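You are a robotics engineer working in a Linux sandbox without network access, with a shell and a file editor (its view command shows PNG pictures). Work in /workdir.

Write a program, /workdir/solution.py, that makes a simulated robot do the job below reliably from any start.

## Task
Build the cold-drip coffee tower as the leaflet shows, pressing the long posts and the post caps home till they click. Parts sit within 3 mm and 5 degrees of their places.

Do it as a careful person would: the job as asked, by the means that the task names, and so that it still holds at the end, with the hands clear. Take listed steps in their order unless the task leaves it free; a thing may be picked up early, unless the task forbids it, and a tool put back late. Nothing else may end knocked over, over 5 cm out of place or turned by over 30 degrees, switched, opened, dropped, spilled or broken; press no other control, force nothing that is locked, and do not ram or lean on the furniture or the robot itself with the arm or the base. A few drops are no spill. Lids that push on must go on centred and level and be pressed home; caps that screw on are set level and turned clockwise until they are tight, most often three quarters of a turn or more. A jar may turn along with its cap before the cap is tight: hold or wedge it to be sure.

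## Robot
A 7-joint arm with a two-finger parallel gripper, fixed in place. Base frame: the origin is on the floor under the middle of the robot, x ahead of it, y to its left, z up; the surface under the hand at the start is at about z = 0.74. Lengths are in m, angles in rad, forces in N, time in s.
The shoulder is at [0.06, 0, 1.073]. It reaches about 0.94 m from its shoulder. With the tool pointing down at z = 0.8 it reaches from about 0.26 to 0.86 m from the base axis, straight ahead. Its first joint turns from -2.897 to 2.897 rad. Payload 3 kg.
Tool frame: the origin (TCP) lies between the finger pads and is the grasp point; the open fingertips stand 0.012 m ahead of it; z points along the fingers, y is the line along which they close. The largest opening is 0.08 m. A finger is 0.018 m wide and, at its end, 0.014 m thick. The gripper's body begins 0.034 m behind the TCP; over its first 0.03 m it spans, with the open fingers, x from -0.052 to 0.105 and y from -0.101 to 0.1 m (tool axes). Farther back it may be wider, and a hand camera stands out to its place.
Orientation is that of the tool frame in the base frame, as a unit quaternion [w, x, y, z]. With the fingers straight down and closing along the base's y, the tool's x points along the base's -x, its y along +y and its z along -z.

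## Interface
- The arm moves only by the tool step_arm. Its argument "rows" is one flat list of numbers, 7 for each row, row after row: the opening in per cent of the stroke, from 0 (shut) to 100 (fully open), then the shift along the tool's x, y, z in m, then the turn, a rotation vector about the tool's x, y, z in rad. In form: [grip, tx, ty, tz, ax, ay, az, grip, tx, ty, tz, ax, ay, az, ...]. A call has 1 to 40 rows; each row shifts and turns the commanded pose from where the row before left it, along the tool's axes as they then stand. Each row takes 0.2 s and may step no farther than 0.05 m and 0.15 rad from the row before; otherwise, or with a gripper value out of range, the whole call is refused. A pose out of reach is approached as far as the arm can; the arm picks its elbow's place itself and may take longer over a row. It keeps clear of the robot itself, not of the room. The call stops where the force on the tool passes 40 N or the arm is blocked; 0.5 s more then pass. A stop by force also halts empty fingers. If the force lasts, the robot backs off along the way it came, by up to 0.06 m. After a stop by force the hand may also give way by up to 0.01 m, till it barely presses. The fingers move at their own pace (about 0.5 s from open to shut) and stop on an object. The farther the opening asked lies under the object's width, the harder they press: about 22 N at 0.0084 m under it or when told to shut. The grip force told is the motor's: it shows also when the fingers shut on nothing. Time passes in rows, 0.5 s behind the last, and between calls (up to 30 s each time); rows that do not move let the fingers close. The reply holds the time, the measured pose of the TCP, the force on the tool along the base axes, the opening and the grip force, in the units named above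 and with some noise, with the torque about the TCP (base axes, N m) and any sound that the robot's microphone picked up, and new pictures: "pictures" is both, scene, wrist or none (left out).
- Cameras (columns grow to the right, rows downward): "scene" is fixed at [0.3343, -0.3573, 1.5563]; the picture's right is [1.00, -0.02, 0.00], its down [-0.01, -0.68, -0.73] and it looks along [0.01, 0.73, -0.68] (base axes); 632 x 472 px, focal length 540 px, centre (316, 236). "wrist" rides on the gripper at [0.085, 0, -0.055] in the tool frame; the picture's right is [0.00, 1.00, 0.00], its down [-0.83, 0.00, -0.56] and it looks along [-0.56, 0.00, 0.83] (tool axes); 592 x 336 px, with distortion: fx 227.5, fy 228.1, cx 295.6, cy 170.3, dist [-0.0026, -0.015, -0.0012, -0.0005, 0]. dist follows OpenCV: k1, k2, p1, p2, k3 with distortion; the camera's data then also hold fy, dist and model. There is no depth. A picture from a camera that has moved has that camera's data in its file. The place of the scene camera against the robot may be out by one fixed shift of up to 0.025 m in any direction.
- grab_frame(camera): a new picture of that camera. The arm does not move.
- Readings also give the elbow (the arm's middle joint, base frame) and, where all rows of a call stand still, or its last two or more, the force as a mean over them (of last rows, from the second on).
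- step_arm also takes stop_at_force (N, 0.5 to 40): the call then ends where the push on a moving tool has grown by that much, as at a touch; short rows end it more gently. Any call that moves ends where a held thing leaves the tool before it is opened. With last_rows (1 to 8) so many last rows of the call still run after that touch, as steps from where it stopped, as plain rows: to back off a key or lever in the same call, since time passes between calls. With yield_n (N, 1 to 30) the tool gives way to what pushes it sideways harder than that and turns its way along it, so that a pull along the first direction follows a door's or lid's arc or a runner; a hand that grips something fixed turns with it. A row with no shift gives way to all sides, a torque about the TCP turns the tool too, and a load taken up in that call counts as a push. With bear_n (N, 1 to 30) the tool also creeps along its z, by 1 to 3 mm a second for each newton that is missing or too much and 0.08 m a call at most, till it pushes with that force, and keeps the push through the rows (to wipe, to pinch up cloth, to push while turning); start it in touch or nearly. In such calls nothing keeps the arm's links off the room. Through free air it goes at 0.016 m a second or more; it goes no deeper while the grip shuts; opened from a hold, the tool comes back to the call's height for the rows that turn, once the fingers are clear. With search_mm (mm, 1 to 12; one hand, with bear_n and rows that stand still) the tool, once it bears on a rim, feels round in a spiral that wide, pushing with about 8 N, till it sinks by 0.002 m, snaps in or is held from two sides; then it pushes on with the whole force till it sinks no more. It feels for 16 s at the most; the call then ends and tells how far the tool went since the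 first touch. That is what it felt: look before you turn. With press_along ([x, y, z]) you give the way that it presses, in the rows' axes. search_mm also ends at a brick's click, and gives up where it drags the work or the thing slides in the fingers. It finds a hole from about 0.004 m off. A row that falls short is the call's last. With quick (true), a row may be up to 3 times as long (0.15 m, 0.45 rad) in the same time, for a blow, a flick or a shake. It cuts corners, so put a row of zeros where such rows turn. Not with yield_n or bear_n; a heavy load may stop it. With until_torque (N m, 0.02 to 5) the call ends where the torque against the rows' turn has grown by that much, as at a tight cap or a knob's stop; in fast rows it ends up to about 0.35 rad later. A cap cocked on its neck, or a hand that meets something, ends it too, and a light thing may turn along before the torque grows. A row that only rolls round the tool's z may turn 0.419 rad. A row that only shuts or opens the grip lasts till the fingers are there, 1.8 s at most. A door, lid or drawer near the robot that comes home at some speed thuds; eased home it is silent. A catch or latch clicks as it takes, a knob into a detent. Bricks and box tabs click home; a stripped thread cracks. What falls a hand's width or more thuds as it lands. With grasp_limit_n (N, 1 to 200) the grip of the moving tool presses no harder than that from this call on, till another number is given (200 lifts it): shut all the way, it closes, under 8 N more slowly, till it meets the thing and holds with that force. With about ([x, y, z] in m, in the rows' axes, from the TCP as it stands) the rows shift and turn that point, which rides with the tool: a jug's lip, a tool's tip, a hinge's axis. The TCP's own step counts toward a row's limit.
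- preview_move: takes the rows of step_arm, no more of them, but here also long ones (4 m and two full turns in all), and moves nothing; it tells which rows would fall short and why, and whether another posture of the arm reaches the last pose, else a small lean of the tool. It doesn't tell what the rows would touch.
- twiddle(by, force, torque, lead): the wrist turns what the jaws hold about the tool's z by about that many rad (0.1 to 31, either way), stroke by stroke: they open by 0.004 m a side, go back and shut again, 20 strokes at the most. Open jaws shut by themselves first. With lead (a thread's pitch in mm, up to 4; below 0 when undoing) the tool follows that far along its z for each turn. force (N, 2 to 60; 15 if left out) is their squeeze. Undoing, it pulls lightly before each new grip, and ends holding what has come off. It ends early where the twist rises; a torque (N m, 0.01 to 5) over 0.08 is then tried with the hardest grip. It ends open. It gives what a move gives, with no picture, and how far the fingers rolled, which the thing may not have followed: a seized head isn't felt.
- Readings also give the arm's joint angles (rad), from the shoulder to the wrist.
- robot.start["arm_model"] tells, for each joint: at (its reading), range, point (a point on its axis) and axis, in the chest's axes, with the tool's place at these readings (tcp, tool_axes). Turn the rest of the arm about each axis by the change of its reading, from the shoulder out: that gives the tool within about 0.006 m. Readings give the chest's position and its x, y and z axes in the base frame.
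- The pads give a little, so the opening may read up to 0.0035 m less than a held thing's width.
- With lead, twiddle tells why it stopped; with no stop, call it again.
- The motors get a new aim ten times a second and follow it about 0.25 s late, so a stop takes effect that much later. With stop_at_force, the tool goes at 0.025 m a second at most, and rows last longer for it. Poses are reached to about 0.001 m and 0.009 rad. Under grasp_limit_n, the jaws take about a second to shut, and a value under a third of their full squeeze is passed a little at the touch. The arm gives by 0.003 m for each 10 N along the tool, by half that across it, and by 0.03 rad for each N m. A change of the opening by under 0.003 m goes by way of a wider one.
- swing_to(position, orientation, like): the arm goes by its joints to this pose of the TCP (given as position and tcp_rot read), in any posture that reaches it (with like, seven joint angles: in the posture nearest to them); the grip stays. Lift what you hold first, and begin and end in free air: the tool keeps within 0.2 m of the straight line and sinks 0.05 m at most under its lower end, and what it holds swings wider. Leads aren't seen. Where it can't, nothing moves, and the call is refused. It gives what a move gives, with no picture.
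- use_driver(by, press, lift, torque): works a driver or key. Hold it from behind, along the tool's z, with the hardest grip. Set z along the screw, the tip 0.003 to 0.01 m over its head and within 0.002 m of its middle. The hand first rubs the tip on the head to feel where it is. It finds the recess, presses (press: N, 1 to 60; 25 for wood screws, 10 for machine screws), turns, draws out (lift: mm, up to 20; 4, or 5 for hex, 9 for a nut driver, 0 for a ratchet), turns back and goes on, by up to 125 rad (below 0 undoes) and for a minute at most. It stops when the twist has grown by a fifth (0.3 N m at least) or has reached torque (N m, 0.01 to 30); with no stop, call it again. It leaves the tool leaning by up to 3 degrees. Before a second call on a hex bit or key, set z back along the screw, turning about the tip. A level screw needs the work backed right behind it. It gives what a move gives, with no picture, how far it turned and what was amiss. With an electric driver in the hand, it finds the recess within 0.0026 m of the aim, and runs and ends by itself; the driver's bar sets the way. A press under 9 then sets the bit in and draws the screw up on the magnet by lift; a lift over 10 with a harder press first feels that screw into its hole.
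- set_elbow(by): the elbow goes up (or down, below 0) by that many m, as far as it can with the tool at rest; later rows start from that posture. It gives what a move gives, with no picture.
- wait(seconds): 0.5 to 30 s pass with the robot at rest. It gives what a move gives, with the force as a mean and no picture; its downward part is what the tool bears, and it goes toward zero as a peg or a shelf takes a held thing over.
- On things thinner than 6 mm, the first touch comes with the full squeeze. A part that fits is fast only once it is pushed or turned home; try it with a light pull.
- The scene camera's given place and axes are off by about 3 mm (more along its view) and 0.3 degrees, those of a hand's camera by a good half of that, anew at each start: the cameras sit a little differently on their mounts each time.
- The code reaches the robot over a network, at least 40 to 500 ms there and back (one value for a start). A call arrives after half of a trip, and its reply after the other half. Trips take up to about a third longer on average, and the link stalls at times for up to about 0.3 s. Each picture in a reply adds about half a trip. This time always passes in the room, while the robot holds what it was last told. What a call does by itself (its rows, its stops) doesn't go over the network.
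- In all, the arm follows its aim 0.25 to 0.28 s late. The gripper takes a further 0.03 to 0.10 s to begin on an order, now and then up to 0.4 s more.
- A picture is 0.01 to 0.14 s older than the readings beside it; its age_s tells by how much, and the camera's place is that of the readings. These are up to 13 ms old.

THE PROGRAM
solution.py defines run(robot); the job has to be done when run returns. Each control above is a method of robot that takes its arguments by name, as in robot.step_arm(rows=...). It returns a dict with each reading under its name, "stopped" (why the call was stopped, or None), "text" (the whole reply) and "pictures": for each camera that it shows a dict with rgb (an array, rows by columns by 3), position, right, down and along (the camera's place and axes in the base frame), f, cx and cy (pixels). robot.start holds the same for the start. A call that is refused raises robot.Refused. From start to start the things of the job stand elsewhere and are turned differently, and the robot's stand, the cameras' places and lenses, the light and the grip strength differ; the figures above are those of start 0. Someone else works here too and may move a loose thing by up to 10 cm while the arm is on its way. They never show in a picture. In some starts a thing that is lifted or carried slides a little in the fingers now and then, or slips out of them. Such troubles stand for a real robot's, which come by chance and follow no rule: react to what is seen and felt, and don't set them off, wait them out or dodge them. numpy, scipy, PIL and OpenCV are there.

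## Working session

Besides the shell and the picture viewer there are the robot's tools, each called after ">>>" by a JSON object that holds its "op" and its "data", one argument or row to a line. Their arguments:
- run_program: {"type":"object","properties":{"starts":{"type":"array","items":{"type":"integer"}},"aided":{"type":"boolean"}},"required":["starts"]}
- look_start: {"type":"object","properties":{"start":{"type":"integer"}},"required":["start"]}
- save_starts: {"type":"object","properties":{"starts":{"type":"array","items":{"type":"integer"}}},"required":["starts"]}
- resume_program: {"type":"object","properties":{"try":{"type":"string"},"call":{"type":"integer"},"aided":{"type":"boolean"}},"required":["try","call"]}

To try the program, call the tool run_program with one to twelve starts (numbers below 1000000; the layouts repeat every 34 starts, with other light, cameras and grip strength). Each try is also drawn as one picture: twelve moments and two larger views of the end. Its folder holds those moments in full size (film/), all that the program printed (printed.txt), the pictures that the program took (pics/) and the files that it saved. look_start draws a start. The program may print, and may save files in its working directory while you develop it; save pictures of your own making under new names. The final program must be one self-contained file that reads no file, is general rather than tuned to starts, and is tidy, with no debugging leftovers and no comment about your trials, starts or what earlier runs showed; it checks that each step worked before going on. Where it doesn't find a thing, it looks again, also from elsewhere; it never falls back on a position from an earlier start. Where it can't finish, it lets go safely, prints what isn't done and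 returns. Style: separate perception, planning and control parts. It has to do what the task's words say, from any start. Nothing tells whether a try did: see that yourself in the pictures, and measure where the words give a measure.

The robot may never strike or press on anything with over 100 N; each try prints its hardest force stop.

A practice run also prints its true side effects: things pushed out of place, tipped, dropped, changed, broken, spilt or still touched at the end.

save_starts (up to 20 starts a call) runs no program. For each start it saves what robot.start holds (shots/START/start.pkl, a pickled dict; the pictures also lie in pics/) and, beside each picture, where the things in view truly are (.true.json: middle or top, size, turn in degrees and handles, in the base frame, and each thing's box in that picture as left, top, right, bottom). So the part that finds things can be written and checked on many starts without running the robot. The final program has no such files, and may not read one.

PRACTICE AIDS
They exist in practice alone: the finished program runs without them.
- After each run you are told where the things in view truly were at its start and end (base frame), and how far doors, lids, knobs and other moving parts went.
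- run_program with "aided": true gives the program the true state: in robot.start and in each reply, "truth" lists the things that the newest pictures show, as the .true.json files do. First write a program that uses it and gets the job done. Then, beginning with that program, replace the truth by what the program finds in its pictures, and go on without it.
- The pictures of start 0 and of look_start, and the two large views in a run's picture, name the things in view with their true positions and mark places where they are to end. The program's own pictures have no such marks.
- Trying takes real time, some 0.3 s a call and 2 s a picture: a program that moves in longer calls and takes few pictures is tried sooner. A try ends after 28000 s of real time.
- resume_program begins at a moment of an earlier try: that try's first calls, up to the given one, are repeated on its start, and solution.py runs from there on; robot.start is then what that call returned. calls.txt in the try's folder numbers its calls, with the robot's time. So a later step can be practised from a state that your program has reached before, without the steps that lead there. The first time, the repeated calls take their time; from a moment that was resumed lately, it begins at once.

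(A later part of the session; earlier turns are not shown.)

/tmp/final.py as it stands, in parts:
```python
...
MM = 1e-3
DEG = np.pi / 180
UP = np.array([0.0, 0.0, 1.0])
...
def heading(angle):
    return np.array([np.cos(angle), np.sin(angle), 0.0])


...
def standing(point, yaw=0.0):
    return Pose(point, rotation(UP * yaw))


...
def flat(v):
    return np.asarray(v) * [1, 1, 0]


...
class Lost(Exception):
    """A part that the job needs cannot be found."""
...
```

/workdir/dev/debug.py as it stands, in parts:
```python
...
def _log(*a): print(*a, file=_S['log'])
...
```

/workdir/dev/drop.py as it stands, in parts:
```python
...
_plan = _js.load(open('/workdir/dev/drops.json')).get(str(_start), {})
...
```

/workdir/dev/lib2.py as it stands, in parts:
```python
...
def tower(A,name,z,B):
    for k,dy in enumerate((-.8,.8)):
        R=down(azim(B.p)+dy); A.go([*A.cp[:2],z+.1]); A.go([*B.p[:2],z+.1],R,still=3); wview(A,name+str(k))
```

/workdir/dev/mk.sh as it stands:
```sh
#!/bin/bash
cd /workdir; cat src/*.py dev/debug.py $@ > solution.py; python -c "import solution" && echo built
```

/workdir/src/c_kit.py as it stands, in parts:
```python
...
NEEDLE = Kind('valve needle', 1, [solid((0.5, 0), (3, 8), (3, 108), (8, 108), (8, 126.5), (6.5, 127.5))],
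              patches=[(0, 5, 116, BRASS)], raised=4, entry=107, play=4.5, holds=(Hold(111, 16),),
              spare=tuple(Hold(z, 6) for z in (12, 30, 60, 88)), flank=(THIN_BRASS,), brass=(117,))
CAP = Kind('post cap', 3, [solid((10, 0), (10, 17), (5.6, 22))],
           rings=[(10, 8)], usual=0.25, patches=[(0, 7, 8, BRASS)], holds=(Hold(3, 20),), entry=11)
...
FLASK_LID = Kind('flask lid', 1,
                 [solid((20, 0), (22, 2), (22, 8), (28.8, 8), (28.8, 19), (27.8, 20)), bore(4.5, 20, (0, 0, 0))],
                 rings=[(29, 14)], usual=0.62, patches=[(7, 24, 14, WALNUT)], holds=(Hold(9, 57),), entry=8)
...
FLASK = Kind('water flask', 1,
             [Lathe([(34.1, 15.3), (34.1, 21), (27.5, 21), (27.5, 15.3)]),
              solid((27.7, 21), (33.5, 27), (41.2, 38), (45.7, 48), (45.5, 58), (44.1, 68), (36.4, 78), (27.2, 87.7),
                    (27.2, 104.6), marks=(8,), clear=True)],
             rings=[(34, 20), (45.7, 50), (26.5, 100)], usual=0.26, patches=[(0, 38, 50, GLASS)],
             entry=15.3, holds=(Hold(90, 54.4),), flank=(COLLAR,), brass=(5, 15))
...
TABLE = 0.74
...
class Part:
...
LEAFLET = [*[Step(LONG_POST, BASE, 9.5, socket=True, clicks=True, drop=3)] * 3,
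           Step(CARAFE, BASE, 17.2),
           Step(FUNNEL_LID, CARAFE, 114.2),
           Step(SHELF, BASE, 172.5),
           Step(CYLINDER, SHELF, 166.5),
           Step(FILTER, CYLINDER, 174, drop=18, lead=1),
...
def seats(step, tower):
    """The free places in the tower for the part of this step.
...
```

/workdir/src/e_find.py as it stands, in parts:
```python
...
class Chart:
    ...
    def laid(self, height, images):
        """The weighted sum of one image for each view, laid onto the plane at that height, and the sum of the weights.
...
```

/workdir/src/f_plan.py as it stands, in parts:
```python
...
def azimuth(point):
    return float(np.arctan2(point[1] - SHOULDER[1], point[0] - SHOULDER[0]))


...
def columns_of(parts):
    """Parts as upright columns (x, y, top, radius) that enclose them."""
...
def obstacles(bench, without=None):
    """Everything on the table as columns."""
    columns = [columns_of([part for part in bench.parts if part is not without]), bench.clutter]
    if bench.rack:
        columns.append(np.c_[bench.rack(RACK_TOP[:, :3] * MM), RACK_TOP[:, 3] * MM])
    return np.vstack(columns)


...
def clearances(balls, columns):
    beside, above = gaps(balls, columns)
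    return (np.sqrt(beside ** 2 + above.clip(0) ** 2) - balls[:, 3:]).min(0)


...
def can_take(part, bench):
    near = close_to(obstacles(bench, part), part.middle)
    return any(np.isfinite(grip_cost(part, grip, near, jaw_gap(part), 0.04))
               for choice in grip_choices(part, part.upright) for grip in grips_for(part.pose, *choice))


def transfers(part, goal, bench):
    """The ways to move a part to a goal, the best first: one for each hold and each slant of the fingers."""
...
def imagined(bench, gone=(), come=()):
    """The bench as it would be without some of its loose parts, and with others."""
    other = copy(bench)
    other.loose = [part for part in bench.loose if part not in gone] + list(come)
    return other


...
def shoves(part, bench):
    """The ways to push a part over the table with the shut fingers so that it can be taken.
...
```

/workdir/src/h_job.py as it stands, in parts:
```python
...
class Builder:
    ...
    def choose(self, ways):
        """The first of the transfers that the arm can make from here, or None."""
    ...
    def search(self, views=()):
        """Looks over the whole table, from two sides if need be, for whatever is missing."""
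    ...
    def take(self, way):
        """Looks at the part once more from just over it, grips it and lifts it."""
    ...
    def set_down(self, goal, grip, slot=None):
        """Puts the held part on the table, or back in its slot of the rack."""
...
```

>>> {"op": "run_program", "data": {
  "starts": [170],
  "aided": true
}}

```text
start 170: the program ran to its end; ended at 870 s after 661 calls; force stops 0; side effects: none; picture: runs/044_start170/film.png
truly, at the start (base frame, m): tower base middle [0.413, 0.433, 0.751], turned -43.0 degrees; short post middle [0.544, 0.336, 0.822], turned -32.0 degrees; short post middle [0.591, 0.306, 0.822], turned -32.0 degrees; short post middle [0.639, 0.276, 0.822], turned -32.0 degrees; round shelf middle [0.289, 0.687, 0.746], turned -44.0 degrees; round shelf middle [-0.057, 0.729, 0.746], turned 21.0 degrees; glass carafe middle [0.512, 0.233, 0.792], turned 8.0 degrees; funnel lid middle [0.278, 0.376, 0.75], turned 48.0 degrees; grounds cylinder middle [0.467, 0.107, 0.777], turned 148.0 degrees; filter disc middle [0.129, 0.574, 0.769], turned -62.0 degrees; shower lid middle [0.042, 0.499, 0.749], turned -53.0 degrees; water flask middle [0.643, 0.104, 0.792], turned 35.0 degrees; flask lid middle [0.201, 0.827, 0.75], turned 119.0 degrees; valve needle middle [0.683, 0.247, 0.807], turned -32.0 degrees; long post middle [0.589, 0.373, 0.839], turned -32.0 degrees; post cap middle [0.223, 0.403, 0.751], turned 125.0 degrees
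truly, at the end (base frame, m): tower base middle [0.413, 0.433, 0.751], turned -43.0 degrees; short post middle [0.544, 0.336, 0.822], turned -32.0 degrees; short post middle [0.591, 0.306, 0.822], turned -32.0 degrees; short post middle [0.639, 0.276, 0.822], turned -32.0 degrees; round shelf middle [0.289, 0.687, 0.746], turned -44.0 degrees; round shelf middle [-0.057, 0.729, 0.746], turned 21.0 degrees; glass carafe middle [0.512, 0.233, 0.792], turned 8.0 degrees; funnel lid middle [0.278, 0.376, 0.75], turned 48.0 degrees; grounds cylinder middle [0.467, 0.107, 0.777], turned 148.0 degrees; filter disc middle [0.126, 0.57, 0.769], turned -65.0 degrees; shower lid middle [0.042, 0.499, 0.749], turned -53.0 degrees; water flask middle [0.643, 0.104, 0.792], turned 35.0 degrees; flask lid middle [0.201, 0.827, 0.75], turned 119.0 degrees; valve needle middle [0.683, 0.247, 0.807], turned -32.0 degrees; long post middle [0.589, 0.373, 0.839], turned -32.0 degrees; post cap middle [0.223, 0.403, 0.751], turned 125.0 degrees
Not done: these parts are not in the tower: long post, long post, long post, glass carafe, funnel lid, round shelf, grounds cylinder, filter disc, shower lid, short post, short post, short post, round shelf, post cap, post cap, post cap, water flask, flask lid, valve needle.
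```

```bash
cd /workdir; grep EXP runs/044_start170/log.txt | sort -s -k2,2 | awk '{printf "%s(%s,%s) ", $2,$3,$4; if (NR%10==0) print ""}'
```

```text
A(0.34,0.63) A(-0.37,-0.20) A(0.27,-0.14) A(-1.33,2.87) A(0.00,-0.04) A(0.32,0.95) A(-0.30,0.10) A(0.21,-0.11) A(0.15,-0.06) A(0.09,0.08) 
B(-1.10,0.77) B(0.31,-0.05) B(0.23,-0.02) B(0.02,-0.50) B(-0.05,-0.00) B(-0.10,-0.12) B(-0.08,0.21) B(-0.00,-0.51) B(-1.72,1.58) B(-0.05,-0.30) 
C(0.25,1.05) C(0.16,-0.02) C(0.91,-3.11) C(0.31,-0.03) C(0.08,0.20) C(0.15,-0.05) C(0.27,-0.03) C(0.10,0.06) C(0.01,0.45) C(0.31,-0.46) 
D(0.41,-0.11) D(0.32,0.27) D(0.46,-0.24) D(0.28,-0.07) D(0.46,0.19) D(0.27,1.87) D(-0.12,0.20) D(0.52,-0.62) D(-0.01,0.07) D(-0.15,-0.02) 
```

```bash
cd /workdir && python - <<'E'
import re
t=open('runs/044_start170/log.txt').read().split('TAKE ')[1:]
for k,b in enumerate(t):
    firm=re.findall(r'firm \[(.*?)\].*w ([\d.]+)',b); loose=re.findall(r'loose \[(.*?)\]',b)
    print(k,re.search(r'EXP.*',b)[0], '|', re.findall(r'settle(.*)',b), '|',firm[-1][1], '|', ' '.join(firm[0][0].split()),'|',' '.join(loose[-1].split()))
E
```

```text
0 EXP A 0.34 0.63 sup 0.79 | [' 0.4/6', ' 0.3/3'] | 12.7 | -0. 0. -0. -0.4 -5.8 -0. | 1.8 0.9 -11.1 85. 2.3 0.
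1 EXP B -1.10 0.77 sup 0.80 | [' 0.2/6', ' 0.6/1 0.7/1 0.8/1 0.7/1'] | 12.8 | 0.1 0.4 0. -0.9 -6.2 0. | 2.4 7.5 -13. 44.5 4.6 0.
2 EXP C 0.25 1.05 sup 0.73 | [' 0.2/4', ' 0.9/5 1.0/5 0.8/4 1.0/3'] | 13.0 | -0.3 -0.1 0. 0. 7.5 0. | 0.3 2.6 -2.2 -34.8 -9.4 -0.
3 EXP D 0.41 -0.11 sup 0.75 | [' 1.0/6', ' 1.2/3 0.6/3 0.1/6'] | 13.0 | -0. -0.4 -0.1 2.5 2.9 0. | 1.5 1.2 -11. 84.2 1.5 -0.
4 EXP A -0.37 -0.20 sup 0.77 | [' 0.7/4', ' 0.6/7 0.6/7 0.8/7 0.8/7'] | 12.6 | 0. -0.4 -0.1 3.1 1.1 -0. | 2.1 7.6 -15.5 75.4 1.7 -0.
5 EXP B 0.31 -0.05 sup 0.78 | [' 0.5/3', ' 1.1/3 0.7/3 0.2/5'] | 12.9 | -0.1 -0.9 -0.1 2.1 -2.2 -0. | 0.3 3. -2. -43.6 -1.2 0.
6 EXP C 0.16 -0.02 sup 0.78 | [' 0.7/4', ' 0.5/3 1.1/3 0.5/3 0.5/5'] | 12.9 | -0. 0. -0.1 2.7 -2.4 -0. | 0.1 3.1 -1.7 -43.2 0.8 0.
7 EXP D 0.32 0.27 sup 0.78 | [' 0.2/9', ' 0.4/8 0.6/6 0.4/9 0.4/7'] | 12.6 | 0.4 -0.6 -0.1 0.8 -7. -0. | 0.1 1.3 -11. 80.1 -18.2 0.
8 EXP A 0.27 -0.14 sup 0.80 | [' 0.5/6', ' 0.5/8 0.7/5 0.2/4'] | 12.9 | -0.1 -0.6 -0.1 3.8 0.3 -0. | 0.3 1.5 -11.1 82.7 -16.1 0.
9 EXP B 0.23 -0.02 sup 0.78 | [' 0.9/9 0.4/5', ' 0.6/3 0.5/3 0.6/7 0.4/6'] | 12.4 | -0.1 -0.2 -0.1 3.4 -1.4 0. | 3. 8.7 -16.3 90.8 10.4 -0.
10 EXP C 0.91 -3.11 sup 0.85 | [' 1.2/7', ' 0.5/5 0.3/8 0.3/7'] | 12.5 | -0.1 -0.1 -0. 1.8 2.8 -0. | 0. 2.8 -1.7 -45.5 -2.6 0.
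11 EXP D 0.46 -0.24 sup 0.71 | [' 0.9/4', ' 0.7/4 0.7/4 0.6/7 0.6/7'] | 13.1 | -0.4 -0.1 -0. 1.2 6.3 0. | 0.2 4.1 -12.4 29.9 -44.7 -0.
12 EXP A -1.33 2.87 sup 0.80 | [' 0.3/4', ' 0.4/5'] | 12.8 | 0.3 -0.9 -0.1 2. -5.5 -0. | 0.5 1.6 -11.1 83.4 -13.6 0.
13 EXP B 0.02 -0.50 sup 0.71 | [' 0.6/4', ' 0.4/6'] | 12.8 | 0.1 -0.1 -0. 0.4 -5.9 -0. | 2.3 0.8 -10.7 84.8 8.8 -0.
14 EXP C 0.31 -0.03 sup 0.80 | [' 0.6/4', ' 1.1/5 0.4/5 0.5/5 0.5/7'] | 12.9 | 0.1 -0.1 -0. 1.1 -4.9 -0. | 0.4 1.5 -11. 80. -16. 0.
15 EXP D 0.28 -0.07 sup 0.74 | [' 0.4/4', ' 0.3/8'] | 13.1 | -0. -0.6 -0.1 3.7 -4.1 0. | 0.4 1.6 -11.4 81.4 -19.1 0.
16 EXP A 0.00 -0.04 sup 0.79 | [' 0.2/3', ' 0.9/4 0.6/4 0.4/4'] | 13.0 | 0.1 0.2 0. 1. 1.4 -0. | -0. 8. -12.1 22.1 -24.6 -0.
17 EXP B -0.05 -0.00 sup 0.75 | [' 1.1/6', ' 0.8/5 1.1/5 0.5/7 0.4/3'] | 12.7 | -0.2 -0.5 -0.1 2.3 3.5 0. | 1. 1.4 -11.2 85.2 -6.4 -0.
18 EXP C 0.08 0.20 sup 0.83 | [' 0.3/10 0.4/7', ' 0.4/7'] | 12.5 | 0.3 -0.7 -0.1 0.6 -7.6 -0. | -0.4 1.3 -11.3 83.1 -21.8 0.
19 EXP D 0.46 0.19 sup 0.78 | [' 0.3/7', ' 1.1/4 0.5/6 0.6/4 0.8/4'] | 12.8 | -0.4 -0.5 -0.1 1.6 4.1 0. | 3.2 5.7 -13.2 66.1 20.1 -0.
20 EXP A 0.32 0.95 sup 0.77 | [' 0.4/7', ' 0.7/5 0.8/6 0.6/6 0.5/5'] | 12.9 | -0.3 -0.4 -0. 1.6 3. 0. | 3. 9.4 -12.1 17.3 13.1 -0.
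21 EXP B -0.10 -0.12 sup 0.81 | [' 0.3/4', ' 0.6/5 0.9/7 0.6/7 0.5/5'] | 12.8 | -0.2 -0.1 -0. 0.1 5.9 0. | 3.3 9.6 -15.7 57. 4.9 -0.
22 EXP C 0.15 -0.05 sup 0.74 | [' 0.7/3', ' 0.3/3'] | 12.7 | -0.1 -1.1 -0.1 2.4 -2.8 -0. | 0.2 1.8 -11.5 84.6 -15.1 0.
23 EXP D 0.27 1.87 sup 0.79 | [' 0.8/3', ' 0.4/3'] | 12.7 | 0.5 -0.3 -0. -1.2 -5.5 0. | 2.5 9.2 -12.3 18.6 5.2 0.
24 EXP A -0.30 0.10 sup 0.75 | [' 0.7/4', ' 0.8/7 0.7/4 1.0/4 0.7/5'] | 12.8 | -0.3 0.1 0. 0.5 6.4 0. | 0.7 1.2 -11. 80. -5.7 -0.
25 EXP B -0.08 0.21 sup 0.81 | [' 0.8/3', ' 0.4/4'] | 12.8 | -0.2 -0.9 -0.1 1.6 -5.9 0. | 2.2 6.2 -13.1 70.7 3.1 -0.
26 EXP C 0.27 -0.03 sup 0.75 | [' 0.5/3', ' 0.6/7 0.6/3 0.7/3 0.4/3'] | 13.1 | -0.2 -0.7 -0.1 0.4 -7. -0. | 0.3 3.2 -2.2 -46.4 -1.4 -0.
27 EXP D -0.12 0.20 sup 0.77 | [' 0.5/0', ' 0.6/2 0.6/2 0.8/2 0.5/2'] | 12.8 | 0.2 -0.1 0. -1. -6.8 0. | 0.5 9.9 -16.2 58.6 -21.1 -0.
28 EXP A 0.21 -0.11 sup 0.81 | [' 0.6/4', ' 0.7/5 1.3/3 0.8/3 0.7/3'] | 12.7 | -0. -0.5 -0.1 3.7 -2.4 -0. | 0.6 1.6 -11.3 84.3 -8. 0.
29 EXP B -0.00 -0.51 sup 0.79 | [' 0.3/2', ' 0.3/6'] | 12.9 | 0.4 0.3 0. 0.3 -8. -0. | 2.5 5.9 -12.8 54.2 8.8 0.
30 EXP C 0.10 0.06 sup 0.77 | [' 0.1/3', ' 0.2/4'] | 12.9 | -0.2 -0.2 -0. 1.9 4.6 0. | 0.2 1.3 -1.2 -10.3 2. -0.
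31 EXP D 0.52 -0.62 sup 0.81 | [' 0.3/4', ' 0.6/3 0.8/3 0.4/5 0.3/5'] | 13.1 | -0.4 -0.7 -0.1 0.1 -5. -0. | 0.1 1.7 -1.1 -21.4 -8.2 0.
32 EXP A 0.15 -0.06 sup 0.78 | [' 0.2/3', ' 1.2/3 0.5/9 0.6/4 0.5/4'] | 12.9 | 0.1 0.8 0. 2.3 2.4 -0. | 0.5 1.6 -11.3 81.9 -11.4 -0.
33 EXP B -1.72 1.58 sup 0.43 | [' 0.3/2', ' 1.3/4 0.5/4 0.6/4 0.6/8'] | 13.0 | 0.1 -0.3 -0. -2. -7.3 -0. | 2.5 6.7 -12.4 57.5 1.9 0.
34 EXP C 0.01 0.45 sup 0.80 | [' 1.0/3', ' 0.4/7'] | 13.0 | -0.1 -0.6 -0.1 2.4 -4.1 -0. | 0.7 8.5 -13.3 45.7 -18. -0.
35 EXP D -0.01 0.07 sup 0.77 | [' 0.3/0', ' 0.9/5 1.0/5 0.7/3 0.4/2'] | 12.9 | -0.4 -0.1 -0.1 3.4 5.2 0. | 0.8 1.8 -11. 77.3 -6.2 -0.
36 EXP A 0.09 0.08 sup 0.79 | [' 0.6/6', ' 0.2/1'] | 12.7 | -0.1 -0.3 0. 0.4 6.1 0. | 2. 5.3 -13.9 71.7 11.3 0.
37 EXP B -0.05 -0.30 sup 0.77 | [' 0.6/2', ' 0.5/6 0.8/5 0.2/2'] | 13.1 | 0.7 0.1 0. -1. -6.9 0. | 2.5 9.8 -12. 8.1 10.6 0.
38 EXP C 0.31 -0.46 sup 0.79 | [' 0.6/3', ' 0.5/3 0.4/3'] | 13.0 | 0.1 -0.2 -0. -0.3 -6.9 -0. | 1.7 9.6 -14.9 55. -7.3 -0.
39 EXP D -0.15 -0.02 sup 0.76 | [' 0.5/6', ' 0.7/5 0.7/5 0.6/9 0.7/6'] | 12.8 | -0.3 0.1 -0.1 3.3 -1.3 -0. | 1. 1.4 -10.9 75.9 -8.5 0.
```

```bash
cd /workdir && sed -n 400,600p src/f_plan.py
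```

```text
            found.append(part)
        future = imagined(future, gone=[part])
        future.tower = future.tower + [Part(step.kind, seats(step, future.tower)[0])]
    return found


def perched(part, bench):
    """Whether a loose part has come to rest on top of another part."""
    spine = part.pose(np.linspace(0, part.kind.height, 8)[:, None] * UP)
    beside, above = gaps(spine, columns_of(other for other in bench.parts if other is not part))
    return bool(np.any((beside == 0) & (above > 0)))


def in_the_way(part, bench):
    """The fewest of its neighbours that have to go before the hand can get at a part."""
    others = sorted((other for other in bench.loose if other is not part and other.kind.stands),
                    key=lambda other: norm(flat(other.middle - part.middle)) - other.kind.radius)[:4]
    groups = (group for count in range(4) for group in combinations(others, count))
    return next((group for group in groups if can_take(part, imagined(bench, gone=group))), ())


def free_poses(part, shapes, bench, most):
    """Clear places within easy reach for a part in one of these poses about the origin, the best first."""
    columns, spots, table = obstacles(bench, part), bench.spots[:, :3], KDTree(bench.spots[:, :2])
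    shy = [bench.tower[0], *(other for other in bench.loose if not other.upright and other is not part)]
    ease = np.min([np.hypot(*(spots - other.middle).T[:2]) for other in shy], 0).clip(0, 0.28)
    ease -= 0.4 * np.abs(np.hypot(*(spots - SHOULDER).T[:2]) - 0.54)
    options = []
    for shape in shapes:
        room = np.full(len(spots), 0.06)
        for x, y, _, radius in columns_of([Part(part.kind, shape)]):
            off, nearest = table.query(spots[:, :2] + [x, y])
            room = np.minimum(room, gaps(np.c_[spots + [x, y, 0], room], columns)[0].min(1) - radius)
            room = np.minimum(room, bench.spots[nearest, 3] - off - radius - 0.015)
        options += [(2 * free + easy, shape.shifted(spot))
                    for spot, free, easy in zip(spots, room, ease) if free > 0.012]
    best = [part.pose]
    for _, pose in sorted(options, key=lambda option: -option[0]):
        if len(best) <= most and all(norm(pose.p - other.p) + 0.08 * norm(pose.axis - other.axis) > 0.05
                                     for other in best):
            best.append(pose)
    return best[1:]


def ways_to_stand(part, bench):
    """The ways to stand a part in a clear place."""
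    if part.kind.stands and can_take(part, bench):
        for pose in free_poses(part, [standing((0, 0, 0), part.pose.yaw)], bench, 8):
            yield from transfers(part, pose, bench)


def onward_cost(part, bench):
    """How awkward it is to set a fallen part upright: on the table, or else in its seat if that is ready."""
    step = next(step for step in steps_left(bench.tower) if step.kind is part.kind)
    ready = any(other.kind is step.guide for other in bench.tower)
    to_seat = transfers(part, seats(step, bench.tower)[0], bench) if ready else ()
    way = next(chain(ways_to_stand(part, bench), to_seat), None)
    return way.cost if way else np.inf


def ways_to_lay(part, bench):
    """The ways to lay a fallen part in a clear place from which it is easier to set upright."""
    kind = part.kind
    if part.upright or kind is SHELF or not can_take(part, bench):
        return
    shapes = [pointing(kind.radius * UP - kind.height / 2 * heading(yaw), heading(yaw)) for yaw in YAWS[::3]]
    awkward = []
    for pose in free_poses(part, shapes, bench, 30):
        laid = Part(kind, pose)
        way = next(transfers(part, pose, bench), None)
        cost = onward_cost(laid, imagined(bench, gone=[part], come=[laid])) if way else np.inf
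        if cost < EASY:
            yield way
        elif way:
            awkward.append((cost, way))
    yield from (way for _, way in sorted(awkward, key=lambda option: option[0]))


def clear_sideways(tool, lower, whole):
    """Whether the shut hand can get to this pose from the side. lower leaves out the shelves and their load."""
    body = robot_balls(tool)
    high = body[body[:, 2] + body[:, 3] > UNDER_SHELF]
    return (headroom(tool) > 0 and clearances(placed(fingers(0), tool), lower).min() > 1 * MM
            and min(clearances(body, lower).min(), clearances(high, whole).min()) > 6 * MM)


def shoving_lines(part, bench):
    """The directions to push a part in, and how far it reaches behind its middle.

    A lying rod is pushed lengthwise, and a low part that the hand cannot take is pushed past the tower.
    """
    if part.kind.slender and np.sin(part.pose.lean) > 0.9:
        return [side * unit(flat(part.pose.axis)) for side in (1, -1)], part.kind.height / 2
    if part.kind.height > 0.03 or can_take(part, bench):
        return [], 0.0
    outward = np.arctan2(*(part.middle - bench.tower[0].pose.p)[1::-1])
    return [heading(outward + turn * DEG) for turn in (75, -75, 90, -90)], part.kind.radius


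def shoves(part, bench):
    """The ways to push a part over the table with the shut fingers so that it can be taken.

    Each is three poses of the tool: where it comes down, behind the part, and at the end of the push.
    """
    (lines, extent), table = shoving_lines(part, bench), KDTree(bench.spots[:, :2])
    stump = copy(bench)
    stump.tower = [other for other in bench.tower if other.pose.p[2] < UNDER_SHELF]
    lower, whole, with_part = obstacles(stump, part), obstacles(bench, part), obstacles(bench)
    grips = [Grip(yaw, pitch, Hold(3.5, 0)) for pitch in np.arange(-49, 43, 7) * DEG for yaw in YAWS]
    for length, ahead in product(np.arange(20, 140, 15) * MM, lines):
        moved = Part(part.kind, part.pose.shifted(length * ahead))
        off, nearest = table.query((moved.middle + 0.03 * ahead)[:2])
        if (bench.spots[nearest, 3] - off < 0.03 or not can_slide(part, moved.pose, lower)
                or not can_take(moved, imagined(bench, gone=[part], come=[moved]))):
            continue
        behind = flat(part.middle) + TABLE * UP - (extent + 0.03) * ahead
        outward = cross(UP, ahead) * np.sign(cross(UP, ahead) @ (behind - bench.tower[0].pose.p))
        for out in (0.005, 0.03, 0.06):
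            spot = Part(CAP, standing(behind + out * outward))
            costs = [grip_cost(spot, grip, with_part, 0, 0.04, bench.shunned) for grip in grips]
            for index in np.argsort(costs)[:np.isfinite(costs).sum()]:
                down = grips[index].on(spot)
                start = down.shifted((0.005 * part.kind.slender - out) * outward)
                end = start.shifted((length + 0.018) * ahead)
                if all(clear_sideways(between(start, pose, share), lower, whole)
                       for pose in (end, down) for share in np.linspace(1, 0, 10)):
                    yield down, start, end
                    break


def pressing_pose(part, bench):
    """A pose in which the shut fingertips rest on top of a part, or None."""
    grips = [Grip(yaw, pitch, Hold(part.kind.height / MM, 0)) for pitch in PITCHES for yaw in YAWS[::2]]
    columns = obstacles(bench, part)
    costs = [grip_cost(part, grip, columns, 0.0, 0.01, bench.shunned) for grip in grips]
    tool = grips[np.argmin(costs)].on(part)
    return tool.shifted(-FINGERTIP * flat(tool.axis)) if np.isfinite(min(costs)) else None


def pillar_tops(tower):
    """The topmost part over each of the base's sockets, the one added last first."""
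    pillars = [[part for part in tower[1:] if norm(flat(part.pose.p - socket)) < 0.02]
               for socket in tower[0].pose(SOCKETS * MM)]
    return sorted((pillar[-1] for pillar in pillars if pillar), key=tower.index, reverse=True)


def backdrop_shift(way, hover, tower):
    """Where to hold a part, from over its seat, so that both stand out in a picture."""
    if way.part.kind is LONG_POST and way.part.upright:
        return flat(tower[0].pose.p - way.goal.p)
    return -2 * way.put.hold.offset * MM * hover.R[:, 1]


def next_probe(misses):
    """Where an opening most likely is (along, across), given the offsets at which a part caught on its rim."""
    grid = np.dstack(np.meshgrid(*[np.arange(-16, 17) * 0.5 * MM] * 2))
    chance = np.exp(-0.5 * ((grid / [3 * MM, 2 * MM]) ** 2).sum(2))
    for miss in misses:
        chance *= 1 - 0.9 * np.exp(-(np.linalg.norm(grid - miss, axis=2) / (1.3 * MM)) ** 4)
    return grid.reshape(-1, 2)[np.argmax(ndimage.gaussian_filter(chance, 1.5))]


def within_reach(pose):
    """The pose, or one nearer to the robot if the arm cannot stretch that far."""
    while headroom(pose) < 0 and outreach(pose.p) > 0.5:
        pose = pose.shifted(-0.01 * heading(azimuth(pose.p)))
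    return pose


def resting_pose(angle):
    """A pose high over everything on the table."""
    return Pose(polar(0.45, angle, TABLE + 0.52), hand_down(angle))


def survey_poses(base, turned=0.0):
    """Rows of places from which the hand camera sees the whole table round the base, the outer row last."""
    rows = [(0.33, -10, (-36, 0, 36)), (np.clip(outreach(base) - 0.1, 0.42, 0.55), 0, (45, 15, -15, -45)),
            (min(outreach(base) + 0.08, 0.72), 0, (-44, -22, 0, 22, 44))]
    return [[Pose(polar(radius, azimuth(base) + turn * DEG, TABLE + 0.32),
                  hand_down(azimuth(base) + turn * DEG + turned, pitch * DEG))
             for turn in turns] for radius, pitch, turns in rows]


def pose_toward(point, height, turn, back=0.03):
    spot = point - back * heading(azimuth(point) + turn * DEG)
    return Pose(polar(max(outreach(spot), 0.32), azimuth(spot), TABLE + height), hand_down(azimuth(spot) + turn * DEG))


def poses_round(point, height):
    """Three poses from which the hand camera looks at a point, each from another side."""
    return [pose_toward(point, height, turn) for turn in SIDES]


def poses_close_to(point, columns):
    """Poses on three sides of a point, each with as near and as free a view of it as the things round it allow."""
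    def rated(turn, back, aside):
        pose = within_reach(pose_toward(point, point[2] - TABLE + 0.15 + back / 2, turn + aside, back))
        pose = pose.shifted(rise_needed(robot_balls(pose), columns, 0.04) * UP)
        beside, above = gaps(np.linspace(point, pose(HAND_CAMERA), 20), columns)
        hidden = ((beside == 0) & (above < 0)).any(1).mean()
        feasible = headroom(pose) >= 0 and WRIST_TURN[0] <= (turn + aside) * DEG <= WRIST_TURN[1]
```

```bash
cd /workdir && cat >> dev/drop.py <<'E'
_survey1, _advance3, _hid2 = Builder.survey, Builder.advance, []
def _survey2(b):
    _survey1(b)
    if 'near' in _plan:
        name, dist, when = _plan['near']
        B = b.bench; part = next(p for p in B.loose if p.kind.name == name); c = B.tower[0].pose.p
        F = imagined(B, gone=[p for p in B.loose if p.kind not in (CAP, FLASK, FLASK_LID, NEEDLE) or p is part]); F.tower = list(B.tower)
        for step in LEAFLET[:when - 1]: F.tower.append(Part(step.kind, seats(step, F.tower)[0]))
        for a in np.array([0, 20, -20, 40, -40, 60, -60, 90, -90, 120, -120, 180]) * DEG + azimuth(c):
            pose = standing(flat(c) + dist * MM * heading(a) + TABLE * UP); laid = Part(part.kind, pose)
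            if clearances(np.array([[*laid.middle, part.kind.radius]]), obstacles(B, part)).min() < .004 or can_take(laid, imagined(F, come=[laid])): continue
            way = b.choose(transfers(part, pose, B))
            sh = next(shoves(laid, imagined(F, come=[laid])), None)
            _log('  NEAR try', (a - azimuth(c)) / DEG, bool(way), bool(sh))
            if way and sh:
                b.take(way); b.set_down(way.goal, way.put); _hid2.append(B.clutter); B.clutter = np.vstack([B.clutter, columns_of([B.loose.pop()])]); B.staged.clear(); _log('  NEAR laid'); break
        else: raise Lost('no near place')
def _advance4(b, step):
    if _hid2 and len(b.bench.tower) == _plan['near'][2]: b.bench.clutter = _hid2.pop()
    _advance3(b, step)
Builder.survey, Builder.advance = _survey2, _advance4
E
cat > dev/drops.json <<'E'
{"164":{"near":["post cap",108,14],"setbacks":14,"stop":17},
 "165":{"near":["flask lid",125,18],"setbacks":14}}
E
bash dev/mk.sh dev/drop.py
```

```text
built
```

>>> {"op": "run_program", "data": {
  "starts": [164,165],
  "aided": true
}}

```text
start 164: the program ran to its end; ended at 1484 s after 543 calls; force stops 0; side effects: none; picture: runs/045_start164/film.png
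truly, at the start (base frame, m): tower base middle [0.421, 0.294, 0.751], turned -34.0 degrees; short post middle [0.602, 0.194, 0.822], turned -13.0 degrees; short post middle [0.657, 0.181, 0.822], turned -13.0 degrees; short post middle [0.711, 0.169, 0.822], turned -13.0 degrees; round shelf middle [0.326, 0.515, 0.746], turned 40.0 degrees; round shelf middle [0.018, 0.583, 0.746], turned -146.0 degrees; glass carafe middle [0.598, 0.402, 0.792], turned -31.0 degrees; funnel lid middle [0.458, 0.099, 0.75], turned -129.0 degrees; grounds cylinder middle [0.547, 0.015, 0.777], turned 152.0 degrees; filter disc middle [0.23, 0.328, 0.769], turned -131.0 degrees; shower lid middle [0.117, 0.35, 0.749], turned -55.0 degrees; water flask middle [0.667, -0.087, 0.792], turned -13.0 degrees; flask lid middle [0.226, 0.673, 0.75], turned 37.0 degrees; valve needle middle [0.763, 0.157, 0.807], turned -13.0 degrees; long post middle [0.632, 0.244, 0.839], turned -13.0 degrees; post cap middle [0.251, 0.199, 0.751], turned -8.0 degrees
truly, at the end (base frame, m): tower base middle [0.421, 0.294, 0.751], turned -34.0 degrees; short post middle [0.355, 0.298, 0.989], turned 26.0 degrees; short post middle [0.458, 0.348, 0.989], turned 46.0 degrees; short post middle [0.449, 0.234, 0.989], turned 26.0 degrees; round shelf middle [0.421, 0.294, 0.918], turned -34.0 degrees; round shelf middle [0.421, 0.293, 1.035], turned -154.0 degrees; glass carafe middle [0.421, 0.294, 0.809], turned -25.0 degrees; funnel lid middle [0.421, 0.293, 0.864], turned 77.0 degrees; grounds cylinder middle [0.419, 0.294, 0.944], turned 178.0 degrees; filter disc middle [0.42, 0.293, 0.943], turned -125.0 degrees; shower lid middle [0.42, 0.294, 0.984], turned -109.0 degrees; water flask middle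 [0.667, -0.087, 0.792], turned -13.0 degrees; flask lid middle [0.226, 0.673, 0.75], turned 37.0 degrees; valve needle middle [0.763, 0.157, 0.807], turned -13.0 degrees; long post middle [0.355, 0.299, 0.844], turned 15.0 degrees; post cap middle [0.458, 0.348, 1.052], turned -32.0 degrees
Not done: these parts are not in the tower: water flask, flask lid, valve needle.

start 165: the program ran to its end; ended at 1235 s after 527 calls; force stops 0; side effects: none; picture: runs/045_start165/film.png
truly, at the start (base frame, m): tower base middle [0.365, 0.357, 0.751], turned -46.0 degrees; short post middle [0.604, 0.3, 0.822], turned -9.0 degrees; short post middle [0.66, 0.291, 0.822], turned -9.0 degrees; short post middle [0.715, 0.282, 0.822], turned -9.0 degrees; round shelf middle [0.241, 0.545, 0.746], turned 52.0 degrees; round shelf middle [-0.009, 0.661, 0.746], turned -180.0 degrees; glass carafe middle [0.308, 0.191, 0.792], turned -170.0 degrees; funnel lid middle [0.201, 0.379, 0.75], turned -47.0 degrees; grounds cylinder middle [0.576, 0.161, 0.777], turned -48.0 degrees; filter disc middle [0.232, 0.307, 0.769], turned -113.0 degrees; shower lid middle [0.028, 0.453, 0.749], turned 161.0 degrees; water flask middle [0.452, -0.003, 0.792], turned 76.0 degrees; flask lid middle [0.149, 0.767, 0.75], turned -104.0 degrees; valve needle middle [0.767, 0.274, 0.807], turned -9.0 degrees; long post middle [0.631, 0.352, 0.839], turned -9.0 degrees; post cap middle [0.482, 0.47, 0.751], turned -21.0 degrees
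truly, at the end (base frame, m): tower base middle [0.365, 0.357, 0.751], turned -46.0 degrees; short post middle [0.302, 0.376, 0.989], turned 43.0 degrees; short post middle [0.381, 0.294, 0.989], turned -6.0 degrees; short post middle [0.413, 0.403, 0.989], turned 43.0 degrees; round shelf middle [0.366, 0.357, 0.918], turned -46.0 degrees; round shelf middle [0.365, 0.358, 1.035], turned -166.0 degrees; glass carafe middle [0.364, 0.358, 0.809], turned -166.0 degrees; grounds cylinder middle [0.365, 0.356, 0.944], turned -5.0 degrees; filter disc middle [0.365, 0.356, 0.943], turned -80.0 degrees; shower lid middle [0.365, 0.357, 0.984], turned 114.0 degrees; water flask middle [0.365, 0.359, 1.078], turned 131.0 degrees; flask lid middle [0.365, 0.358, 1.132], turned -110.0 degrees; valve needle middle [0.365, 0.358, 1.098], turned 24.0 degrees; long post middle [0.302, 0.376, 0.844], turned 24.0 degrees; post cap middle [0.302, 0.376, 1.052], turned 104.0 degrees; long post middle [0.381, 0.293, 0.844], turned -27.0 degrees
The tower is built.
```

```bash
cd /workdir; ls runs | tail -4; for s in 164 165; do echo == $s; grep -E "NEAR|SHOVE|TROUBLE|ADD|END|TAKE (post cap|flask lid)" runs/045_start$s/log.txt | cut -c1-200; done; grep -A14 SHOVE runs/045_start164/log.txt | cut -c1-180
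```

```text
043_start170
044_start170
045_start164
045_start165
== 164
  NEAR try 0.0 True False
  NEAR try 19.999999999999996 True False
  NEAR try -20.0 True False
  NEAR try 40.0 True False
  NEAR try -40.0 True False
  NEAR try 60.00000000000001 True True
TAKE post cap call 41 t 105 at [529.4 181.9   0. ] lean 0 pitch 0->0 turn -51->51 hold 3 skew 0 cost 3.5 goal [404.4 400.    0. ] lean 0
  ADD post cap [404.9 400.3   0. ] lean 0 to 0
  NEAR laid
TAKE post cap call 56 t 181 at [499.6 439.9   0. ] lean 0 pitch 0->0 turn 75->2 hold 3 skew 0 cost 1.8 goal [171. 525.   0.] lean 0
  ADD post cap [171.5 524.2   0. ] lean 0 to 0
TAKE post cap call 350 t 859 at [252.  198.8   0. ] lean 0 pitch -10->-10 turn 14->-5 hold 3 skew 0 cost 9.8 goal [459.2 347.  301.5] lean 0
TAKE post cap call 369 t 908 at [171.5 524.2   0. ] lean 0 pitch 0->0 turn 2->-5 hold 3 skew 0 cost 6.2 goal [450.9 233.8 301.5] lean 0
  ADD post cap [405.8 400.2   0. ] lean 0 to 0
  SHOVE post cap [405.8 400.2   0. ] lean 0 to 0
  ADD post cap [371.4 395.    0. ] lean 0 to 0
  SHOVE post cap [371.4 395.    0. ] lean 0 to 0
  SHOVE post cap [359.2 395.5   0. ] lean 0 to 0
TAKE post cap call 521 t 1416 at [343.2 389.8   0. ] lean 0 pitch 27->27 turn -94->10 hold 3 skew 0 cost 19.6 goal [355.7 298.2 301.5] lean 0
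END cpu 123 s, t 1483, calls 544, tower 17, clicks 6
== 165
  NEAR try 19.999999999999996 True False
  NEAR try -19.999999999999996 True False
  NEAR try 40.0 True True
TAKE flask lid call 41 t 96 at [148.4 766.1   0. ] lean 0 pitch 0->0 turn -23->52 hold 9 skew 0 cost 1.1 goal [365.5 481.9   0. ] lean 0
  ADD flask lid [364.2 482.3   0. ] lean 0 to 0
  NEAR laid
TAKE post cap call 56 t 163 at [480.6 468.8   0. ] lean 0 pitch 0->0 turn -18->55 hold 3 skew 0 cost 0.7 goal [595.  45.   0.] lean 0
  ADD post cap [594.8  44.2   0. ] lean 0 to 0
TAKE post cap call 346 t 768 at [200.7 250.6   0. ] lean 0 pitch -10->-10 turn 9->-15 hold 3 skew 0 cost 9.2 goal [411.9 402.9 301.5] lean 0
TAKE post cap call 366 t 813 at [144.9 438.4   0. ] lean 0 pitch 0->0 turn -9->-9 hold 3 skew 0 cost 6.3 goal [380.2 293.3 301.5] lean 0
TAKE post cap call 385 t 859 at [594.8  44.2   0. ] lean 0 pitch 0->0 turn -25->16 hold 3 skew 0 cost 6.4 goal [300.6 375.6 301.5] lean 0
  SHOVE flask lid [364.4 483.4   0. ] lean 0 to 0
TAKE flask lid call 487 t 1132 at [384.7 488.9   0. ] lean 0 pitch -42->-42 turn 64->14 hold 9 skew 0 cost 26.3 goal [364.2 357.5 383.8] lean 0
END cpu 72 s, t 1235, calls 528, tower 20, clicks 6
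  SHOVE post cap [405.8 400.2   0. ] lean 0 to 0
    preview True
    settle 0.5/10 1.4/6 1.3/3 0.9/3
    feel 3 mm 8.0 N free F [-2.8  7.1 -0.9] w 0.1 tip [448.6 383.6  14. ]
    feel 0 mm 8.0 N free F [0.7 0.6 0.4] w 0.1 tip [453.2 412.4  13.3]
  follow_tower True [421.7 293.2   0. ]
    v113 locate post cap [0. 0. 0.] sup 0.00 n 0
  CHECK views [113, 114, 115] at [379.4 403.1  11. ] missing ['post cap']
  take_in 3 views; missing ['post cap']
  ASTRAY post cap views [113, 114, 115] -> post cap [370.5 396.9  18.9] lean 174 to -117
  ASTRAY post cap views [116, 117, 118, 114, 113] -> post cap [371.4 395.    0. ] lean 0 to 0
  ADD post cap [371.4 395.    0. ] lean 0 to 0
  SHOVE post cap [371.4 395.    0. ] lean 0 to 0
    preview True
    settle 0.9/8
    feel 0 mm 3.5 N touch F [ 0.7  0.8 -0.4] w 0.0 tip [397.7 394.5   8.8]
    feel 4 mm 8.0 N free F [-0.5  0.2 -0.6] w 0.0 tip [418.2 397.1  12.1]
    feel 0 mm 8.0 N free F [-0.9 -0.6  0.8] w 0.0 tip [410.6 426.7  12.2]
  follow_tower True [421.6 293.    0. ]
  CHECK views [119, 120, 121] at [352.8 391.3  11. ] missing ['post cap']
  take_in 3 views; missing []
  ASTRAY post cap views [122, 123, 124, 120, 121] -> post cap [359.1 393.7   0. ] lean 0 to 0
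  SHOVE post cap [359.2 395.5   0. ] lean 0 to 0
    preview True
    settle 0.7/3
    feel 0 mm 3.5 N touch F [0.5 1.2 0.5] w 0.1 tip [382.  395.6  10.9]
    feel 2 mm 8.0 N free F [-0.2 -0.5  0. ] w 0.1 tip [406.9 401.7  13.5]
    feel 0 mm 8.0 N free F [ 0.5 -0.1  0.4] w 0.1 tip [406.  406.4  13.8]
  follow_tower True [421.5 293.2   0. ]
  CHECK views [125, 126, 127] at [341.  390.2  11. ] missing ['post cap']
  take_in 3 views; missing []
  ASTRAY post cap views [128, 129, 130, 126, 125] -> post cap [343.5 389.7   0. ] lean 0 to 0
    preview True
TAKE post cap call 521 t 1416 at [343.2 389.8   0. ] lean 0 pitch 27->27 turn -94->10 hold 3 skew 0 cost 19.6 goal [355.7 298.2 301.5] lean 0
    elbow low 80 [-0.4 -0.8  1.3  2.2  0.3  1.2  1.4]
    v131 locate post cap [-0.3  0.4 -0. ] sup 0.90 n 71
    settle 1.0/8 0.8/3
```

```bash
cd /workdir && cat src/*.py > /tmp/final.py; python dev/unused.py; awk 'length>120' /tmp/final.py; wc -l /tmp/final.py; grep -n -i -E "open\(|pickle|truth|debug|start [0-9]|trial|earlier run|TODO|print\(" /tmp/final.py; sed -n 1,40p /tmp/final.py
```

```text
unused def run
Counter({115: 38, 120: 8})
2472 /tmp/final.py
2445:                print(f'Setback: {trouble}.')
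2458:            print(f'Not done: these parts are not in the tower: {", ".join(left)}.')
2460:            print('Not done: a post or a cap was not heard to click home.')
2462:            print('The tower is built.')
2471:            print(f'Stopped: {failure}.')
"""Builds the cold-drip coffee tower in the order of its leaflet.

Sections: geometry, the kit, perception, planning, control, the job.
"""
from contextlib import suppress
from copy import copy
from dataclasses import dataclass, replace
from functools import cached_property, lru_cache
from itertools import chain, combinations, product

import cv2
import numpy as np
from scipy import ndimage
from scipy.spatial import KDTree
from scipy.spatial.distance import cdist
from scipy.spatial.transform import Rotation

# ============================================================== geometry

MM = 1e-3
DEG = np.pi / 180
UP = np.array([0.0, 0.0, 1.0])
SHOULDER = np.array([0.06, 0.0, 1.073])


def rotation(vector):
    return cv2.Rodrigues(np.asarray(vector, float))[0]


def turn_of(matrix):
    return Rotation.from_matrix(matrix).as_rotvec()


def norm(v):
    return float(np.vdot(v, v)) ** 0.5


def unit(v):
    v = np.asarray(v, float)
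    return v / (max(norm(v), 1e-12) if v.ndim == 1 else np.linalg.norm(v, axis=-1, keepdims=True).clip(1e-12))
```

```bash
cd /workdir && cp -r src src_045 && cat src/*.py > solution.py && python -c "import solution" && md5sum solution.py && grep -n "#" solution.py | cut -c1-150 | grep -v "# ---\|# ===" | head -70
```

```text
8d888c16580d2f24ce084f90c2f2f4d3  solution.py
228:    usual: float = 0    # the score that its rings and patches usually reach
229:    raised: float = 0   # how far its foot stands over the table before it is used
230:    entry: float = 0    # how deep it sinks into its seat
231:    play: float = 3     # how far from the middle of its seat it may show and yet be in it
232:    holds: tuple = ()   # for when it stands upright
233:    spare: tuple = ()   # more holds, for when it has fallen over
234:    flank: tuple = ()   # more tints, which show when it has fallen over
235:    brass: tuple = ()   # the heights of fittings that look like a post cap
268:# Tints against the white table: lightness, red over blue, and green over both, as logarithms.
327:POSTS = (LONG_POST, SHORT_POST)   # one that shows beside its seat only leans in it
330:# The rack as upright columns (u, v, top, radius): its plate, the pins for the short posts and the boss for the needle.
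343:    pose: Pose           # of its foot
344:    slot: tuple = None   # its place in the rack, while it stands there
371:    drop: float = 1.5   # how far over its seat it is let go, to settle by its own weight
372:    lead: float = 0     # for a part that nothing guides as it falls: how far ahead of the hand it is aimed
1100:        self.spots = np.zeros((0, 4))   # points of the table, each with its distance to the edge
1101:        self.before = ([], [])          # views of the table as it was at first, and the parts as they stood in them
1102:        self.shunned = []               # poses of the tool at which something went wrong
1103:        self.staged = []                # where the hand has put parts that were badly placed
1104:        self.doubted = []               # parts that have to be found afresh, as they were last known
1211:SHORTEST_REACH, LONGEST_REACH = 0.213, 0.712   # from the shoulder to the wrist
1216:SIDES = (20, -95, 135)   # turns of the hand, in degrees, that show a thing from all round
1284:# The hand as balls (x, y, z, radius) in the tool's axes: body, black box, camera, bracket and last link.
1291:# The wrist and the forearm as balls (toward the elbow, along the wrist's hinge, radius).
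1355:SAG = 5 * MM   # more room under a load, which may slide down in the fingers
1454:EASY = 24   # the cost up to which a fallen part is set upright straight away
1835:        self.clicks = 0     # joints heard to click home, less those heard to come loose
1969:PROBES = (1, 4, 6, 8)   # how often a part is tried in its seat after each new look at it
1977:        self.correction = np.zeros(6)   # of the hand camera's place
1978:        self.held = None                # the part in the fingers, its pose in the tool's axes
1979:        self.way = None                 # the transfer begun last
1980:        self.slid = 0.0                 # how far it has been seen to slide down since
1981:        self.changed = True             # whether parts have come to new places since the last look ahead
1982:        self.sweeps = 0                 # how often the table has been searched, each time from a little elsewhere
2227:            if self.held.kind is SHELF:   # it is held by one side, so a touch tips it in the fingers
```

```bash
cd /workdir && md5sum solution.py && cat src/*.py | md5sum && ls runs | tail -3
```

```text
8d888c16580d2f24ce084f90c2f2f4d3  solution.py
8d888c16580d2f24ce084f90c2f2f4d3  -
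044_start170
045_start164
045_start165
```

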